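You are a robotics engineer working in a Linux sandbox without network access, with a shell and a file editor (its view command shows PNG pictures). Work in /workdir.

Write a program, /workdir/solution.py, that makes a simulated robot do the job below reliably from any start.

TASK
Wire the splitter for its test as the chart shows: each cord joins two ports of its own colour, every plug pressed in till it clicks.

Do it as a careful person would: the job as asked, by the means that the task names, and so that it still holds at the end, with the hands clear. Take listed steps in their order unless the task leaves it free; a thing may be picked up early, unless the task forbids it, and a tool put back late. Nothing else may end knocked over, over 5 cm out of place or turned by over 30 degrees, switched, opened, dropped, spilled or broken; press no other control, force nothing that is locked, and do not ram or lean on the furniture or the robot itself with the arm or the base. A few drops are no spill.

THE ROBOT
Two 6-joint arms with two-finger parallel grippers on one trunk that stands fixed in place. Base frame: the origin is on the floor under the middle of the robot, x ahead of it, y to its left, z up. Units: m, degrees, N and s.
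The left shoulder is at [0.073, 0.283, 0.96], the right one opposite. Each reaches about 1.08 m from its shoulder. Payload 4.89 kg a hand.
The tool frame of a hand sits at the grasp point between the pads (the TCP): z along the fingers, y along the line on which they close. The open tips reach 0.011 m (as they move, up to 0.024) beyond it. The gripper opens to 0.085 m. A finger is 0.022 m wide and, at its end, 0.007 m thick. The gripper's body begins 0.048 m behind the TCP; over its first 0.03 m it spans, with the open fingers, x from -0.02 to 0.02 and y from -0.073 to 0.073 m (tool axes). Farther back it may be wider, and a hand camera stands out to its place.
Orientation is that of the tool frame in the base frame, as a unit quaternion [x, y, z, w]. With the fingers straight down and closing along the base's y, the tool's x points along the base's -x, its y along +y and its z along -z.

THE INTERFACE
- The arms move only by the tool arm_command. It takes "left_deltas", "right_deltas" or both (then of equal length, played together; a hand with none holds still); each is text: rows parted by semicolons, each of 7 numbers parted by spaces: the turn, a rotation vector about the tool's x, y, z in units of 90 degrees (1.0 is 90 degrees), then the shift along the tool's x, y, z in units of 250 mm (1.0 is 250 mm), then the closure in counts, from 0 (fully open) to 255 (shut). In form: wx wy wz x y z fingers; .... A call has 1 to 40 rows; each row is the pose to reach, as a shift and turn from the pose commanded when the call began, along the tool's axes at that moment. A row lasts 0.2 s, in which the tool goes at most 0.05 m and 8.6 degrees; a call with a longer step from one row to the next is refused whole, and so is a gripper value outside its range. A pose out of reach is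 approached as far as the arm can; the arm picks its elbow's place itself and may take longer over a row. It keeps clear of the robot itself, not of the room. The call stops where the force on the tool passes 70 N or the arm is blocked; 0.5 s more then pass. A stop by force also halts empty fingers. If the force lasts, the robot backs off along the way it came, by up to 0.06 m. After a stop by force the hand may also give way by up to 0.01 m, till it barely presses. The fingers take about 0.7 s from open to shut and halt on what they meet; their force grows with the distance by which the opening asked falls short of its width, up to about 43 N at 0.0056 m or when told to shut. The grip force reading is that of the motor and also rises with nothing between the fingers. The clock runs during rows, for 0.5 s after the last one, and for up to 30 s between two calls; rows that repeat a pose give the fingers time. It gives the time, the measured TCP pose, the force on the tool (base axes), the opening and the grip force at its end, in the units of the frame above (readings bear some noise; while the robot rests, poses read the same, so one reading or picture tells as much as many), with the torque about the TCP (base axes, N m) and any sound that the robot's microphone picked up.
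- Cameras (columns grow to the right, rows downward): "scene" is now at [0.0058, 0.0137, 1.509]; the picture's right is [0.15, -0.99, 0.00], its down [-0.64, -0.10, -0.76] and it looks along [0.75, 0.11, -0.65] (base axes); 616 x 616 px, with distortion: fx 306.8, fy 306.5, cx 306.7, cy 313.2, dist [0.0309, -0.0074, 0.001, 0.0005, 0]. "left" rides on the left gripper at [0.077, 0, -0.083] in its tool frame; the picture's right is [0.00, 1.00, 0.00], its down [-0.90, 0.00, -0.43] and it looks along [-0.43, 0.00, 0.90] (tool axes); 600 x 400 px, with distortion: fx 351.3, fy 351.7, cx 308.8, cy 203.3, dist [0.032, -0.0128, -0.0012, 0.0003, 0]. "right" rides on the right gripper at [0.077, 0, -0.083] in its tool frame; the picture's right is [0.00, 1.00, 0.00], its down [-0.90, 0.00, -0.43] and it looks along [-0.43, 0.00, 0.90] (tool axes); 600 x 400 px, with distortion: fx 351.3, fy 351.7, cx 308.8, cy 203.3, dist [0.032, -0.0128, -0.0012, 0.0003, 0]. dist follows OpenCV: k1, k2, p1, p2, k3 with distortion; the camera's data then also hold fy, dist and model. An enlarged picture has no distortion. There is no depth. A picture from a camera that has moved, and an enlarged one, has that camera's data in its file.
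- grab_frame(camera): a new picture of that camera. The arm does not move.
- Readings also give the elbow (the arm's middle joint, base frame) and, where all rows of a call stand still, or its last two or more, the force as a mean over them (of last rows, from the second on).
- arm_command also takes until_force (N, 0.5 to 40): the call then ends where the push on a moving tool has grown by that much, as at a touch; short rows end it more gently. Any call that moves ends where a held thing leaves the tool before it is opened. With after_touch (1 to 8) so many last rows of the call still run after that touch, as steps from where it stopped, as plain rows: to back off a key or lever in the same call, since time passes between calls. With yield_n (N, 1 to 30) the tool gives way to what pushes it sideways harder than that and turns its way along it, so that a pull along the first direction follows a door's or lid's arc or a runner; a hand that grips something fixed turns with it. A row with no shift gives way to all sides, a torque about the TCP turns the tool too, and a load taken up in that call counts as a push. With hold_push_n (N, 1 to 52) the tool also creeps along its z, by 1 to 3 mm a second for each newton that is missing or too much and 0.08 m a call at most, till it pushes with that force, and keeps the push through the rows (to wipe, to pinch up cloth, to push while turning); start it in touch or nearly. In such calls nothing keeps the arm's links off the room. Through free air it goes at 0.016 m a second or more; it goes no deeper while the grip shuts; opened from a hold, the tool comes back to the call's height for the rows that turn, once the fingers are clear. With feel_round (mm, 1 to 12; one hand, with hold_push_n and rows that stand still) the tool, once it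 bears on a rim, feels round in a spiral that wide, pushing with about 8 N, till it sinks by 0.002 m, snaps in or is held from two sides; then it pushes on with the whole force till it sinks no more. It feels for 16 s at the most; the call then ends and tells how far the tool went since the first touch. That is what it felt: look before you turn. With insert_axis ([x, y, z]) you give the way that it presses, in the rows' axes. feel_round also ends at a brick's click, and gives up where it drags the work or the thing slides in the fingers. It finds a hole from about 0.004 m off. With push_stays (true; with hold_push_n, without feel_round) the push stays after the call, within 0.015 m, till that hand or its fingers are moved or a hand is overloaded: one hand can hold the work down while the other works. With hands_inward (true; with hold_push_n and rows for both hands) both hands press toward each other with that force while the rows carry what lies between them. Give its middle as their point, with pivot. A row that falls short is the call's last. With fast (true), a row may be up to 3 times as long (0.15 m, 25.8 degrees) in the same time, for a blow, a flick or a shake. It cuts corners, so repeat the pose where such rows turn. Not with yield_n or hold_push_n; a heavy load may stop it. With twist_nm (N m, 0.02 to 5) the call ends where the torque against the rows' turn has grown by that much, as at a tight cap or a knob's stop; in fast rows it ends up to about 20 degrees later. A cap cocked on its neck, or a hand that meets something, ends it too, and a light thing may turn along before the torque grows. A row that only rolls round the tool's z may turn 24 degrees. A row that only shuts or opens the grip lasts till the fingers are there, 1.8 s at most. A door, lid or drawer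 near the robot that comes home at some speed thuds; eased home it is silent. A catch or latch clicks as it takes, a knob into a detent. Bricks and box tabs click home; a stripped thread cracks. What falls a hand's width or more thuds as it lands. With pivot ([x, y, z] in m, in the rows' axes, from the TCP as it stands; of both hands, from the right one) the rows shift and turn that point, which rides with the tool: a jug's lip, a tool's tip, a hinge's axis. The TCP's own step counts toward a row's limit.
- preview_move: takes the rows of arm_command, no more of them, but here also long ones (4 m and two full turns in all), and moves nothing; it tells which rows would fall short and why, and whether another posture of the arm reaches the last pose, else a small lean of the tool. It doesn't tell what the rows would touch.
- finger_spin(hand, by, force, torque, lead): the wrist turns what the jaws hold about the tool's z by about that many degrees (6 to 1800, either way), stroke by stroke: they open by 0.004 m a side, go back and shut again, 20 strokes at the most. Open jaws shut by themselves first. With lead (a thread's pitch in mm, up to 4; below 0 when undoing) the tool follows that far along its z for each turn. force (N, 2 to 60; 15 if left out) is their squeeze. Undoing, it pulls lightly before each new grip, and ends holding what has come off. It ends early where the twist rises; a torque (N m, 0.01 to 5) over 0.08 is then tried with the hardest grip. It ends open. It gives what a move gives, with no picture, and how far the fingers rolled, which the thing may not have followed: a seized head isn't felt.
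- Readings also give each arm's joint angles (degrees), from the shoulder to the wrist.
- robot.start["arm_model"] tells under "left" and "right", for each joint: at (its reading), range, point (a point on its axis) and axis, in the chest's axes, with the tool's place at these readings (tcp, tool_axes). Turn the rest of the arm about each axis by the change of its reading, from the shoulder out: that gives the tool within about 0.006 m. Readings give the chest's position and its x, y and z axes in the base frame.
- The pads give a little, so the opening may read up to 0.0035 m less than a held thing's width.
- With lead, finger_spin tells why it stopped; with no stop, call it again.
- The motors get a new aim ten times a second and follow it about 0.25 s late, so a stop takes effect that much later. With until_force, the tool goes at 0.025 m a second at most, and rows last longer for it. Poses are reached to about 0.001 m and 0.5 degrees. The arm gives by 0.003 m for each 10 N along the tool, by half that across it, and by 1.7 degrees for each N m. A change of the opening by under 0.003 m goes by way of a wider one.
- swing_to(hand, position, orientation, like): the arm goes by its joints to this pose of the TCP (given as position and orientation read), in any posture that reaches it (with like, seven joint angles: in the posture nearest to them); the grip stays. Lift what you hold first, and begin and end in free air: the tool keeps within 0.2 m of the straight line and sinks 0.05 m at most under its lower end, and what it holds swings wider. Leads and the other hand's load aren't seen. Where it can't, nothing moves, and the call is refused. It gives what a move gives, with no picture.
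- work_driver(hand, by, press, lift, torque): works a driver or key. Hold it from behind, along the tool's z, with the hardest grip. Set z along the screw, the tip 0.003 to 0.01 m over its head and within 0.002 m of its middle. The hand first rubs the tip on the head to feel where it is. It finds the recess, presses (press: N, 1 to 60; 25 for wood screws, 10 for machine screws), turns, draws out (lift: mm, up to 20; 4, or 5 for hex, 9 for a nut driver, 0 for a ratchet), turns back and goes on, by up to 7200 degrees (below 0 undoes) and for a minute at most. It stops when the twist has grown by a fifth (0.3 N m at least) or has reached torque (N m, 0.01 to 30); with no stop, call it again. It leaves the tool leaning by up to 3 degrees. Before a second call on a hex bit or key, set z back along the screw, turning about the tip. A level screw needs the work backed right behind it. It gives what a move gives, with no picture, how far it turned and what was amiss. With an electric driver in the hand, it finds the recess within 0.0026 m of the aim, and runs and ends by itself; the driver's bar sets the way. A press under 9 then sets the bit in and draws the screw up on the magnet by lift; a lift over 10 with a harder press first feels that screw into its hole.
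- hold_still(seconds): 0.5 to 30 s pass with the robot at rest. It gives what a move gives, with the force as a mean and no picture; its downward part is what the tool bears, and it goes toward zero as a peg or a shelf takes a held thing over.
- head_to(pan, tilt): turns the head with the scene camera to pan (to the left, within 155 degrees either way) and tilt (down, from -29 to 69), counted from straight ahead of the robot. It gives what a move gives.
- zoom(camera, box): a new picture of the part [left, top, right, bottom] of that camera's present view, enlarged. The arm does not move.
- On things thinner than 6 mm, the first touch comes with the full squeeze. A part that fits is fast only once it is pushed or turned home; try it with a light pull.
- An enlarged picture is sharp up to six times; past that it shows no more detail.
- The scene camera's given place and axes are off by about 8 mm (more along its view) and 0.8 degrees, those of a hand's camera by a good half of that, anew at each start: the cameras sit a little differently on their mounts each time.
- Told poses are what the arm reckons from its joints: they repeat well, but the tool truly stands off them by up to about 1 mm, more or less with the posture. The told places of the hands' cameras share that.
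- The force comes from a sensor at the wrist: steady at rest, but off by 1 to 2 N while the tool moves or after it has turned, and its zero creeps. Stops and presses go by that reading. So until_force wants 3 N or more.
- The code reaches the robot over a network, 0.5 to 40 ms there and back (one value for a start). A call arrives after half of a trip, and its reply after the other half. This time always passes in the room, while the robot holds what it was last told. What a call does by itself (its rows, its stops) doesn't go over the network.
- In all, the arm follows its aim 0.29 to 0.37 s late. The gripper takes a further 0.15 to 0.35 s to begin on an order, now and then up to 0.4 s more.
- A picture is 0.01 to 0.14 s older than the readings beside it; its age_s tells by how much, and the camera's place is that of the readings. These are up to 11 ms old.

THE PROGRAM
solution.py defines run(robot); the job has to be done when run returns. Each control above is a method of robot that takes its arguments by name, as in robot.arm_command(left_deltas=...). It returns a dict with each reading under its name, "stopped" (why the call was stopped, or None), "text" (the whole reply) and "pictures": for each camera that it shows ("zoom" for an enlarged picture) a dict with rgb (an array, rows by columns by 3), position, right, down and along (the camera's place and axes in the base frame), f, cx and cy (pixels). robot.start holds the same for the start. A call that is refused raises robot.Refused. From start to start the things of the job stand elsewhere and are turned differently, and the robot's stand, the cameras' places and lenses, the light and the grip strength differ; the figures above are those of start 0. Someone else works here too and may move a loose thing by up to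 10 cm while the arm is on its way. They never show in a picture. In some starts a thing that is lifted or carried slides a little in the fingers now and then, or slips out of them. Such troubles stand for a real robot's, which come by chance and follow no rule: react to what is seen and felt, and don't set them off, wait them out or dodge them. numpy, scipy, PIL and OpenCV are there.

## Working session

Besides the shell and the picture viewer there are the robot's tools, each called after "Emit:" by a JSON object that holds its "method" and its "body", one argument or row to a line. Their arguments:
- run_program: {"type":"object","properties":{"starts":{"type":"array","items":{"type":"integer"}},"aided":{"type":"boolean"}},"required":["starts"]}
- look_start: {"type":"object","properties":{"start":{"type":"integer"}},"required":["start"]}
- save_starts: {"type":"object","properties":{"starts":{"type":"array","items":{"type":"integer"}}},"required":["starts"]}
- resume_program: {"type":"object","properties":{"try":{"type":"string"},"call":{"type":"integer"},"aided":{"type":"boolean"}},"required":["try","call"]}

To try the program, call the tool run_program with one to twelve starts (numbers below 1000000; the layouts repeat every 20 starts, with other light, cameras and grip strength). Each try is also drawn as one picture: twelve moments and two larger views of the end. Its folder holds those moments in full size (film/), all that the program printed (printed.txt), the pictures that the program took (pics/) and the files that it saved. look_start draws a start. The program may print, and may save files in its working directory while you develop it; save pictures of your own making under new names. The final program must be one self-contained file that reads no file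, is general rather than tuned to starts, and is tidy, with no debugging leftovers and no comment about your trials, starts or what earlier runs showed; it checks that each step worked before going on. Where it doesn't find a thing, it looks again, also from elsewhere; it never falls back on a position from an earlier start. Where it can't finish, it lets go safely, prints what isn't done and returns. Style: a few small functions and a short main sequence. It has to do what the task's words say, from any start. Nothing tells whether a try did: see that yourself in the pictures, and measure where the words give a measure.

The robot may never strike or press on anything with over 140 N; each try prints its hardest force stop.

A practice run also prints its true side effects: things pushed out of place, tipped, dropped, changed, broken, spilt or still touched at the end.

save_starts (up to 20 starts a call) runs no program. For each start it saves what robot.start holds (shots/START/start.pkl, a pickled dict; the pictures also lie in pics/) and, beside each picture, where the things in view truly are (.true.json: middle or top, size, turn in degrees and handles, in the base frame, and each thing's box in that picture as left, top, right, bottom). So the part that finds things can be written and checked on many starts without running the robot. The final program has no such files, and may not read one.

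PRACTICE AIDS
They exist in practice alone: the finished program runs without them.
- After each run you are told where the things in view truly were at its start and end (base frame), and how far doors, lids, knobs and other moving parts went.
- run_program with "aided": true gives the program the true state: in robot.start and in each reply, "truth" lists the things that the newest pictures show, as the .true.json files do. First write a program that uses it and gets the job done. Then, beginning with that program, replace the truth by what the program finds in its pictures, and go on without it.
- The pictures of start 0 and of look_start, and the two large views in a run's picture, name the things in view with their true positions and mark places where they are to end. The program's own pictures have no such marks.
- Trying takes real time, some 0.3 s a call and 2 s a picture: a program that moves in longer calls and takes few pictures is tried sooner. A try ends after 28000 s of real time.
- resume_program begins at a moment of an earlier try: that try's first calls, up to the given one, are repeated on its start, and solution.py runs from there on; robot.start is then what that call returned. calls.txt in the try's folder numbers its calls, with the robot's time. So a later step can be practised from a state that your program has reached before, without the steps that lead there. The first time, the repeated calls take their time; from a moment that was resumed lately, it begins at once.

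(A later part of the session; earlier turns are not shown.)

View /tmp/m.png

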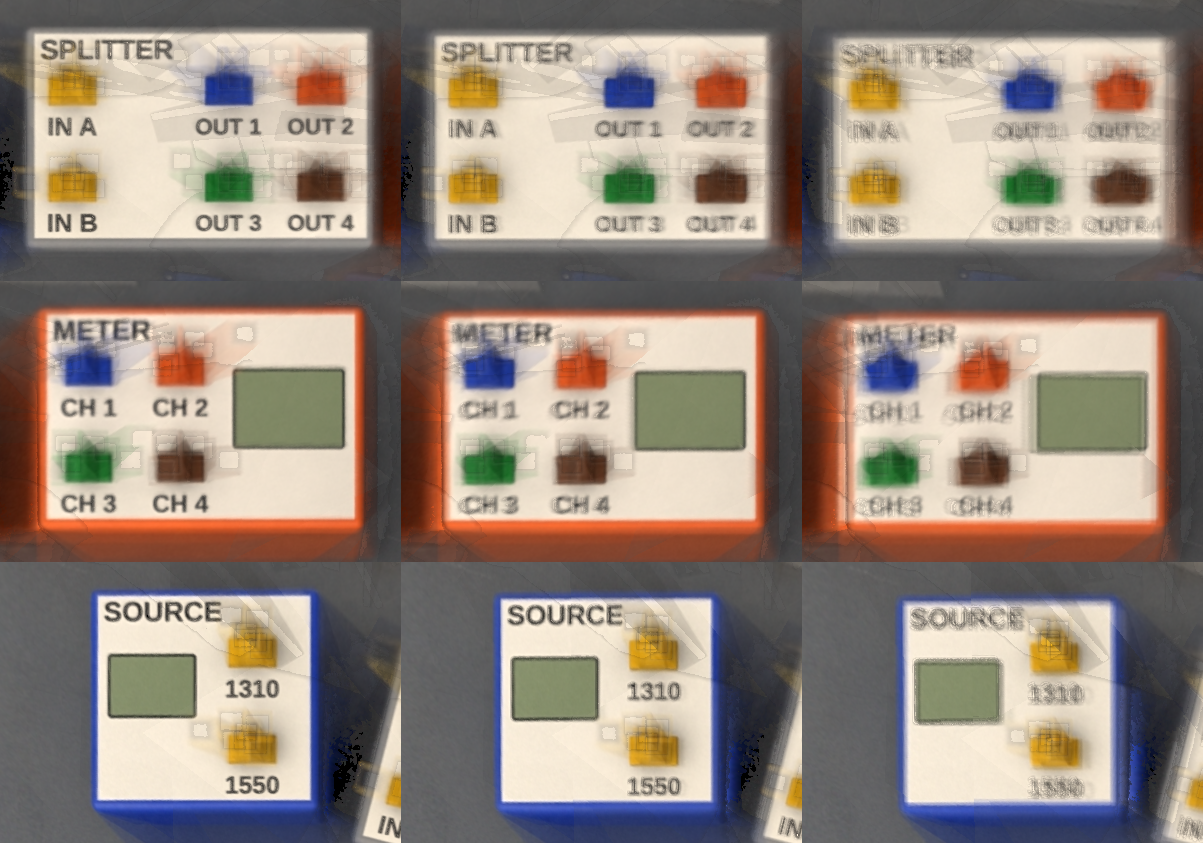

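```bash
cd /workdir && cat dev/kin.py && cat dev/build.sh
```

```text
import itertools
from collections import namedtuple

import cv2
import numpy as np
from numpy.linalg import inv, norm
from scipy import ndimage
from scipy.optimize import least_squares
from scipy.spatial.transform import Rotation

UP = np.array([0.0, 0.0, 1.0])
SIDE = {"left": 1, "right": -1}
OTHER = {"left": "right", "right": "left"}
UPPER_ARM, FOREARM, WRIST_OFFSET, WRIST_LINK, HAND_LENGTH = 0.425, 0.392, 0.134, 0.100, 0.242
JOINT_LOW = np.array([-120, -60, 12, -60, 22, -170])
JOINT_HIGH = np.array([120, 105, 155, 250, 158, 170])
CAMERA_AT = np.array([0.077, 0.0, -0.083])
CAMERA_ALONG = np.array([-0.4305, 0.0, 0.9026])
TIP = 0.024


def unit(v):
    v = np.asarray(v, float)
    return v / norm(v)


def turn(axis, degrees):
    return Rotation.from_rotvec(unit(axis) * np.radians(degrees)).as_matrix()


def heading(degrees):
    return np.array([np.cos(np.radians(degrees)), np.sin(np.radians(degrees)), 0.0])


def frame(p, z, x):
    """Pose at p with the given z axis and its x axis as near to x as can be."""
    z = unit(z)
    x = unit(x - z * (x @ z))
    pose = np.eye(4)
    pose[:3] = np.c_[x, np.cross(z, x), z, p]
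    return pose


def shifted(pose, by):
    pose = pose.copy()
    pose[:3, 3] += by
    return pose


def backed(pose, distance):
    return shifted(pose, -distance * pose[:3, 2])


def swung(pose, point, axis, degrees):
    """The pose turned about an axis through a point."""
    motion = np.eye(4)
    motion[:3, :3] = turn(axis, degrees)
    return shifted(motion @ shifted(pose, -point), point)


def apply(pose, points):
    return np.asarray(points) @ pose[:3, :3].T + pose[:3, 3]


def angle_between(a, b):
    return np.degrees(Rotation.from_matrix(a[:3, :3].T @ b[:3, :3]).magnitude())


def solve_arm(hand, pose):
    """Joint angles, the arm's corner points and the wrist axis for a tool pose; None out of reach."""
    side, x, z = SIDE[hand], pose[:3, 0], pose[:3, 2]
    base = np.array([0.06, 0.42 * side, 0.96])
    wrist = pose[:3, 3] - HAND_LENGTH * z
    d = wrist - base
    yaw = np.arctan2(d[1], d[0]) + side * np.arcsin(WRIST_OFFSET / np.hypot(d[0], d[1]))
    ahead, across = heading(np.degrees(yaw)), heading(np.degrees(yaw) + 90)
    link = unit(np.cross(z, across))
    knuckle = wrist - WRIST_LINK * link
    r, h = (knuckle - base) @ ahead, knuckle[2] - base[2]
    bend = (r * r + h * h - UPPER_ARM ** 2 - FOREARM ** 2) / (2 * UPPER_ARM * FOREARM)
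    if abs(bend) > 1:
        return None
    bend = np.arccos(bend)
    lift = np.arctan2(r, h) - np.arctan2(FOREARM * np.sin(bend), UPPER_ARM + FOREARM * np.cos(bend))
    joints = np.degrees([-side * yaw, lift, bend, lift + bend + np.arctan2(link[2], link @ ahead),
                         np.arccos(-side * z @ across), side * np.arctan2(np.cross(link, x) @ z, -link @ x)])
    elbow = base + UPPER_ARM * (np.sin(lift) * ahead + np.cos(lift) * UP)
    return joints, np.array([elbow, base + r * ahead + h * UP, knuckle, wrist]), link


def joint_margin(hand, pose):
    arm = solve_arm(hand, pose)
    return -99.0 if arm is None else min((arm[0] - JOINT_LOW).min(), (JOINT_HIGH - arm[0]).min())


def path(hand, start, goal, step=0.04, swing=7.0):
    """Poses along a straight line; the last joint never passes through its stop."""
    arms = solve_arm(hand, start), solve_arm(hand, goal)
    if arms[0] is None or arms[1] is None:
        return None
    rolls = arms[0][0][5], arms[1][0][5]
    z0, z1 = start[:3, 2], goal[:3, 2]
    count = int(max(1, np.ceil(norm(goal[:3, 3] - start[:3, 3]) / step),
                    np.ceil(angle_between(start, goal) / swing)))
    while True:
        poses = [start]
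        for t in np.arange(1, count) / count:
            pose = frame((1 - t) * start[:3, 3] + t * goal[:3, 3], (1 - t) * z0 + t * z1, np.array([0.3, 0.5, 0.1]))
            arm = solve_arm(hand, pose)
            if arm is None:
                return None
            roll = (1 - t) * rolls[0] + t * rolls[1]
            pose[:3, :3] = turn(pose[:3, 2], SIDE[hand] * (arm[0][5] - roll)) @ pose[:3, :3]
            poses.append(pose)
        poses.append(goal)
        worst = max(angle_between(a, b) for a, b in zip(poses, poses[1:]))
        if worst <= swing + 0.5:
            return poses[1:]
        if count > 150:
            return None
        count = int(np.ceil(count * worst / swing))


HAND_BALLS = np.array([[x, side * y, z, r] for x, y, z, r in (
    (0, 0.009, 0.013, 0.011), (0, 0.011, -0.008, 0.012), (0, 0.027, -0.032, 0.014), (0, 0.041, -0.052, 0.014),
    (0, 0.053, -0.072, 0.014), (0, 0.02, -0.08, 0.025)) for side in (1, -1)] + [
    (0, 0, -0.12, 0.042), (0, 0, -0.16, 0.04), (0, 0, -0.2, 0.045), (0, 0, -0.25, 0.06),
    (-0.042, 0, -0.105, 0.026), (0.08, 0, -0.101, 0.023), (0.052, 0, -0.117, 0.018)])


def arm_balls(hand, pose):
    """Spheres (x, y, z, radius) that cover the hand, the wrist and the forearm; the first four are the fingers."""
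    corners = solve_arm(hand, pose)[1]
    links = [np.linspace(corners[i], corners[i + 1], n) for i, n in enumerate((8, 3, 2))]
    links = np.vstack(links)
    return np.vstack([np.c_[apply(pose, HAND_BALLS[:, :3]), HAND_BALLS[:, 3]], np.c_[links, np.full(len(links), 0.062)]])


def gap(a, b):
    return (norm(a[:, None, :3] - b[None, :, :3], axis=2) - a[:, None, 3] - b[None, :, 3]).min()
#!/bin/bash
# usage: build.sh final | [ONLY-list] [RESUME-state]
cd /workdir
{ cat dev/kin.py; echo; echo; cat dev/see.py; echo; echo; cat dev/job.py
if [ "$1" != final ]; then echo "ONLY=[$1]; RESUME='$2'"; cat dev/dbg.py; fi; } > solution.py
python3 -c "import ast;ast.parse(open('solution.py').read())" && wc -l solution.py
```

```bash
cd /workdir && cat dev/see.py
```

```text
TABLE_Z, BOX_TOP, MOUTH_Z = 0.740, 0.790, 0.802
MOUTH = np.array([0.0087, 0.0104])
NARROW, WIDE = 0.0084, 0.0100
Port = namedtuple("Port", "box colour x y")
BOX_SIZE = {"splitter": (0.11, 0.17), "meter": (0.11, 0.166), "source": (0.11, 0.12)}
PORTS = {"IN A": Port("splitter", "yellow", 0.024, 0.064), "IN B": Port("splitter", "yellow", -0.024, 0.064),
         "OUT 1": Port("splitter", "blue", 0.024, -0.014), "OUT 2": Port("splitter", "orange", 0.024, -0.060),
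         "OUT 3": Port("splitter", "green", -0.024, -0.014), "OUT 4": Port("splitter", "brown", -0.024, -0.060),
         "CH 1": Port("meter", "blue", 0.024, 0.056), "CH 2": Port("meter", "orange", 0.024, 0.010),
         "CH 3": Port("meter", "green", -0.024, 0.056), "CH 4": Port("meter", "brown", -0.024, 0.010),
         "1310": Port("source", "yellow", 0.024, -0.026), "1550": Port("source", "yellow", -0.024, -0.026)}
HUES = {"yellow": (46, 14), "green": (130, 40), "blue": (226, 35), "orange": (19, 15), "brown": (21, 15)}


class View:
    """A picture, white-balanced, with its camera's pose corrected by the camera's mounting error."""

    def __init__(self, picture, mount=np.eye(4), grey=np.full(3, 100.0)):
        self.told = frame(picture["position"], picture["along"], np.asarray(picture["right"]))
        self.pose = self.told @ mount
        self.eye = self.pose[:3, 3]
        self.focal = np.array([picture["f"], picture.get("fy", picture["f"])])
        self.centre = np.array([picture["cx"], picture["cy"]])
        self.dist = picture.get("dist", np.zeros(5))
        self.rgb = (picture["rgb"] / grey).astype(np.float32)
        self.tints = {}

    def pixels(self, points):
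        local = (np.asarray(points) - self.eye) @ self.pose[:3, :3]
        xy = np.clip(local[..., :2] / np.maximum(local[..., 2:], 1e-3), -1.5, 1.5)
        x, y = xy[..., :1], xy[..., 1:]
        k1, k2, p1, p2, k3 = self.dist
        r2 = x * x + y * y
        xy = xy * (1 + r2 * (k1 + r2 * (k2 + r2 * k3))) + 2 * xy * (p1 * y + p2 * x) + r2 * np.array([p2, p1])
        return xy * self.focal + self.centre

    def sample(self, image, points, outside=0.0):
        uv = self.pixels(points)
        flat = uv.reshape(-1, 2).T[::-1]
        if image.ndim == 3:
            return np.stack([self.sample(image[..., c], points, outside) for c in range(3)], -1)
        return ndimage.map_coordinates(image, flat, order=1, cval=outside).reshape(uv.shape[:-1])

    def shows(self, points, border=0):
        uv = self.pixels(points)
        return ((uv >= border) & (uv < np.array(self.rgb.shape[1::-1]) - border)).all(-1)

    def tint(self, colour=None):
        """How much (0 to 1) each pixel has this colour, or any colour."""
        if colour not in self.tints:
            hue, saturation, value = cv2.split(cv2.cvtColor(cv2.GaussianBlur(self.rgb, (0, 0), 0.7), cv2.COLOR_RGB2HSV))
            tint = np.clip((saturation * value / (value + 0.15) - 0.17) / 0.33, 0, 1)
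            if colour:
                middle, width = HUES[colour]
                tint *= np.clip((width - np.abs((hue - middle + 180) % 360 - 180)) / 4 + 0.5, 0, 1)
            self.tints[colour] = tint
        return self.tints[colour]


def grid(pose, x_range, y_range, step):
    x, y = np.meshgrid(np.arange(x_range[0], x_range[1] + step / 2, step),
                       np.arange(y_range[0], y_range[1] + step / 2, step), indexing="ij")
    return apply(pose, np.stack([x, y, 0 * x], -1))


def level(x, y, z, yaw=0.0):
    return frame([x, y, z], UP, heading(yaw))


def table_grey(picture):
    view = View(picture, grey=np.ones(3))
    points = grid(level(0, 0, TABLE_Z), (0.62, 0.82), (-0.5, 0.5), 0.005)
    return np.median(view.sample(view.rgb, points[view.shows(points, 2)]), 0)


def box_mean(image, size, step):
    return cv2.blur(image, tuple(int(round(s / step / 2)) * 2 + 1 for s in size[::-1]))


def mouth_contrast(value, step):
    """How much darker a mouth-sized patch is than its rim."""
    inner, outer = MOUTH - 0.0015, MOUTH + 0.002
    inside = box_mean(value, inner, step)
    rim = (box_mean(value, outer, step) * outer.prod() - inside * inner.prod()) / (outer.prod() - inner.prod())
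    return 1 - (inside + 0.1) / (rim + 0.1)


def port_maps(views, points, step):
    """For each colour, how much each point looks like a dark mouth in that colour on a white panel."""
    maps = {colour: np.zeros(points.shape[:2]) for colour in HUES}
    for view in views:
        rgb = view.sample(view.rgb, points)
        white = box_mean((rgb.min(2) > 1.3).astype(np.float32), (0.04, 0.04), step)
        mouths = np.clip(mouth_contrast(rgb.max(2), step) / 0.5, 0, 1) * np.clip(white / 0.3, 0, 1)
        for colour in HUES:
            tint = box_mean(view.sample(view.tint(colour), points), (0.018, 0.018), step)
            maps[colour] = np.maximum(maps[colour], mouths * np.clip(tint / 0.4, 0, 1))
    return {c: ndimage.gaussian_filter(ndimage.maximum_filter(m, 7), 2) for c, m in maps.items()}


def spot_boxes(views):
    """Rough poses of the boxes whose pattern of open ports shows in the pictures."""
    step = 0.001
    points = grid(level(0, 0, MOUTH_Z), (0.70, 1.08), (-0.62, 0.62), step)
    maps = port_maps(views, points, step)
    boxes = {}
    for box in BOX_SIZE:
        own = [port for port in PORTS.values() if port.box == box]
        best = 0.45
        for yaw in range(-36, 37, 2):
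            offsets = apply(level(0, 0, 0, yaw), [[p.x, p.y, 0] for p in own])[:, :2] / step
            scores = np.array([np.roll(maps[p.colour], -np.round(o).astype(int), (0, 1))[::2, ::2]
                               for p, o in zip(own, offsets)])
            scores = (scores.mean(0) + scores.min(0)) / 2
            if scores.max() > best:
                best = scores.max()
                boxes[box] = level(*points[::2, ::2].reshape(-1, 3)[scores.argmax()], yaw)
        if box not in boxes:
            break
        for colour in maps:
            maps[colour][beside_box(box, boxes[box], points) < 0] = 0
    return boxes


def beside_box(box, pose, points):
    """Distance of points from a box's outline, seen from above; negative inside."""
    over = np.abs(apply(inv(pose), points)[..., :2]) - np.array(BOX_SIZE[box]) / 2
    return norm(np.maximum(over, 0), axis=-1) + np.minimum(over.max(-1), 0)


def port_pose(boxes, name):
    port = PORTS[name]
    return boxes[port.box] @ level(port.x, port.y, 0)


def find_mouth(view, port, reach=0.006):
    """The middle of a port's mouth near the expected pose, on that pose's level; None if it isn't clear."""
    step, half = 0.0002, reach + 0.008
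    points = grid(port, (-half, half), (-half, half), step)
    value = view.sample(view.rgb.max(2), points)
    contrast = mouth_contrast(value, step)
    edge = int(0.008 / step)
    i, j = np.add(np.unravel_index(contrast[edge:-edge, edge:-edge].argmax(), contrast[edge:-edge, edge:-edge].shape), edge)
    if contrast[i, j] < 0.12 or not view.shows(points[i - 35:i + 36:70, j - 35:j + 36:70]).all():
        return None
    middle = []
    for axis, profile in enumerate((np.median(value[i - 38:i + 39, j - 15:j + 16], 1),
                                    np.median(value[i - 12:i + 13, j - 38:j + 39], 0))):
        sides = []
        for outward in (profile[38::-1], profile[38:]):
            rim = int(MOUTH[axis] / 2 / step)
            dark, top = np.median(outward[:rim - 5]), rim - 5 + outward[rim - 5:rim + 7].argmax()
            bar = dark + 0.4 * (outward[top] - dark)
            k = top - np.argmax(outward[top::-1] < bar)
            sides.append(step * (k + (bar - outward[k]) / max(outward[k + 1] - outward[k], 1e-6)))
        if abs(sum(sides) - MOUTH[axis]) > 0.0012:
            return None
        middle.append((sides[1] - sides[0]) / 2)
    return points[i, j] + port[:3, :2] @ middle


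def small_motion(six):
    pose = np.eye(4)
    pose[:3, :3] = Rotation.from_rotvec(six[3:]).as_matrix()
    pose[:3, 3] = six[:3]
    return pose


def adjust(views, boxes, reach):
    """Fits both cameras' mounts and the boxes' poses to the mouths seen in (hand, view) pairs."""
    sightings = [(hand, view, name, find_mouth(view, port_pose(boxes, name), reach))
                 for hand, view in views for name in PORTS if view.shows(port_pose(boxes, name)[:3, 3])]
    sightings = [s for s in sightings if s[3] is not None]
    told = np.array([view.told for _, view, _, _ in sightings])
    seen = np.array([apply(inv(view.pose), point) for _, view, _, point in sightings])
    spread = np.r_[np.tile([0.004] * 3 + [0.008] * 3, 2), np.tile([0.02, 0.02, 0.1], len(boxes)), 0.001]

    def unpack(v):
        mounts = {hand: small_motion(v[6 * k:6 * k + 6]) for k, hand in enumerate(SIDE)}
        moves = v[12:-1].reshape(-1, 3)
        return mounts, {box: boxes[box] @ small_motion([x, y, v[-1], 0, 0, yaw]) for box, (x, y, yaw) in zip(boxes, moves)}

    def errors(v):
        mounts, moved = unpack(v)
        places = {name: port_pose(moved, name)[:, 3] for name in PORTS}
        cameras = told @ np.array([mounts[s[0]] for s in sightings])
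        local = np.einsum("nij,nj->ni", inv(cameras), [places[s[2]] for s in sightings])
        return np.r_[(local[:, :2] - seen[:, :2] * local[:, 2:3] / seen[:, 2:]).ravel() / 0.0003, v / spread]

    fit = least_squares(errors, 0 * spread, x_scale=spread, loss="cauchy", f_scale=reach / 0.0015)
    good = np.hypot(*fit.fun[:2 * len(sightings)].reshape(-1, 2).T) < 3
    return *unpack(fit.x), [(s[0], PORTS[s[2]].box) for s, ok in zip(sightings, good) if ok]


def block(wide, narrow, front, rear):
    return np.array(list(itertools.product((-narrow / 2, narrow / 2), (-wide / 2, wide / 2), (front, rear))))


def cone(*rings):
    return np.array([radius * heading(a) + s * UP for s, radius in rings for a in range(0, 360, 30)])


PLUG_PARTS = [block(0.0091, 0.0074, 0, 0.0093), block(WIDE, NARROW, 0.0093, 0.0268), cone((0.0268, 0.0034), (0.0445, 0.002))]
CORD_STUB = cone((0.043, 0.003), (0.06, 0.003))


def likeness(view, colour, noses, axes):
    """How well (up to 1) plugs with these nose points and rearward axes match the picture."""
    rays = noses - view.eye
    rays /= norm(rays, axis=-1, keepdims=True)
    across = np.cross(axes, rays)
    sine = np.maximum(norm(across, axis=-1, keepdims=True), 0.3)
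    across, overhang = across / sine, 4.5 * np.sqrt(1 - np.minimum(sine, 1) ** 2) / sine

    def tint(along, aside, lead=0):
        points = [noses + (axes * (s + lead) + across * t) / 1000 for s in along for t in aside]
        return view.sample(view.tint(colour), np.array(points)).mean(0)

    nose, body, boot = tint((2, 6), (-2.5, 2.5)), tint((10, 15, 20, 25), (-3, 3)), tint((31, 36, 41, 46), (0,))
    ahead = tint((-2.5, -5), (-2.5, 2.5), -overhang[..., :1])
    flanks = tint((3, 13, 23), (-9, 9)) + tint((33, 38, 43), (-5, 5), overhang[..., :1])
    return (nose + body) * 0.4 + boot * 0.2 - 0.3 * ahead - 0.35 * flanks


def brightness(view, colour, plug):
    """Red of a plug's body over the grey around it: it tells orange from brown."""
    patch = grid(level(*apply(plug, [0, 0, 0.015])), (-0.025, 0.025), (-0.025, 0.025), 0.002)
    grey = view.sample(view.rgb, patch)[view.shows(patch) & (view.sample(view.tint(), patch) < 0.1)]
    body = grid(frame(plug[:3, 3], UP, plug[:3, 2]), (0.003, 0.025), (-0.002, 0.002), 0.001) + 0.004 * UP
    return np.percentile(view.sample(view.rgb[..., 0], body), 70) / np.percentile(grey[:, 0], 65)


def spot_plugs(view, colour, points, yaw_step=6):
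    """(likeness, pose) of the plugs of this colour that lie level with their middle near the points."""
    offsets = np.array([[0, 0, 0]] + [0.0025 * heading(a) for a in range(0, 360, 60)])
    points = points[view.sample(view.tint(colour), points) > 0.6]
    points = points[view.sample(view.tint(colour), points + offsets[:, None]).mean(0) > 0.7]
    if not len(points):
        return []
    axes = np.array([heading(a) for a in range(0, 360, yaw_step)])
    noses = points[:, None] - 0.014 * axes
    scores = likeness(view, colour, noses, np.broadcast_to(axes, noses.shape))
    found = []
    while scores.max() > 0.5:
        i, j = np.unravel_index(scores.argmax(), scores.shape)
        plug = frame(noses[i, j], axes[j], np.cross(UP, axes[j]))
        if colour not in ("orange", "brown") or (brightness(view, colour, plug) > 1.75) == (colour == "orange"):
            found.append((scores[i, j], plug))
        local = apply(inv(plug), points)
        scores[(np.abs(local[:, 0]) < 0.007) & (np.abs(local[:, 2] - 0.018) < 0.024)] = 0
    return found


def outline(view, plug):
    """Points of the plug's silhouette (in the plug's frame) with their outward normals in the picture."""
    solids = [apply(plug, part) for part in PLUG_PARTS + [CORD_STUB]]
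    flat = [view.pixels(solid).astype(np.float32) for solid in solids]
    hulls = [cv2.convexHull(f, returnPoints=False)[:, 0] for f in flat]
    points, normals = [], []
    for k, part in enumerate(PLUG_PARTS):
        for a, b in zip(hulls[k], np.roll(hulls[k], -1)):
            count = int(norm(part[a] - part[b]) / 0.0012)
            normal = unit((flat[k][b] - flat[k][a])[::-1] * [1, -1] + 1e-9)
            for t in (np.arange(count) + 0.5) / max(count, 1):
                at = tuple(map(float, flat[k][a] + t * (flat[k][b] - flat[k][a])))
                if all(cv2.pointPolygonTest(f[h], at, True) < -2 for n, (f, h) in enumerate(zip(flat, hulls)) if n != k):
                    points.append(part[a] + t * (part[b] - part[a]))
                    normals.append(normal)
    return np.reshape(points, (-1, 3)), np.reshape(normals, (-1, 2))


def edges(view, colour, plug, reach):
    """Silhouette points, their normals, the colour edges found near them (pixels) and metres per pixel."""
    points, normals = outline(view, plug)
    scale = norm(plug[:3, 3] - view.eye) / view.focal[0]
    shifts = np.linspace(-reach, reach, 41)
    spots = view.pixels(apply(plug, points))[:, None] + normals[:, None] * shifts[:, None] / scale
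    half = normals[:, None] * max(0.0004 / scale, 1.5)
    inside, outside = (ndimage.map_coordinates(view.tint(colour), np.moveaxis(spots + d, -1, 0)[::-1], order=1, mode="nearest")
                       for d in (-half, half))
    drop = np.maximum(inside - outside, 0)
    best = (drop * np.exp(-0.5 * (shifts / reach) ** 2)).argmax(1)
    weight = drop ** 2 * (np.abs(shifts - shifts[best, None]) < 2.5 * norm(half[:1]) * scale) + 1e-9
    found = (spots * weight[..., None]).sum(1) / weight.sum(1)[:, None]
    clear = drop.max(1, initial=0) > 0.35
    return points[clear], normals[clear], found[clear], scale, len(points)


def fit_plug(views, colour, guess, spread):
    """Pose of a plug from its silhouettes, and the share of the silhouette that agrees.

    spread: how far off the guess may be (m along, degrees about its axes).
    """
    middle = level(0, 0, 0.016)
    spread = np.r_[spread[:3], np.radians(spread[3:]), np.full(3 * len(views), 0.0003)]
    v = 0 * spread

    def placed(v, k=None):
        pose = guess @ middle @ small_motion(v[:6]) @ inv(middle)
        return pose if k is None else shifted(pose, v[6 + 3 * k:9 + 3 * k])

    def misses(v):
        return np.concatenate([((view.pixels(apply(placed(v, k), points)) - found) * normals).sum(1) * scale
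                               for k, (view, (points, normals, found, scale, _)) in enumerate(zip(views, seen))])

    for reach in (0.004, 0.003, 0.002, 0.0012, 0.0008):
        seen = [edges(view, colour, placed(v, k), reach) for k, view in enumerate(views)]
        for _ in range(3):
            miss = misses(v)
            slopes = np.array([misses(v + d) - miss for d in np.diag(spread * 0.01)]).T * 100
            weights = 1 / (0.0005 ** 2 * (1 + (miss / (0.3 * reach)) ** 2) ** 2)
            normal = (slopes.T * weights) @ slopes + np.eye(len(v))
            v = v - spread * np.linalg.solve(normal, (slopes.T * weights) @ miss + v / spread)
    return placed(v), (np.abs(misses(v)) < 0.0005).sum() / max(sum(s[4] for s in seen), 20)
```

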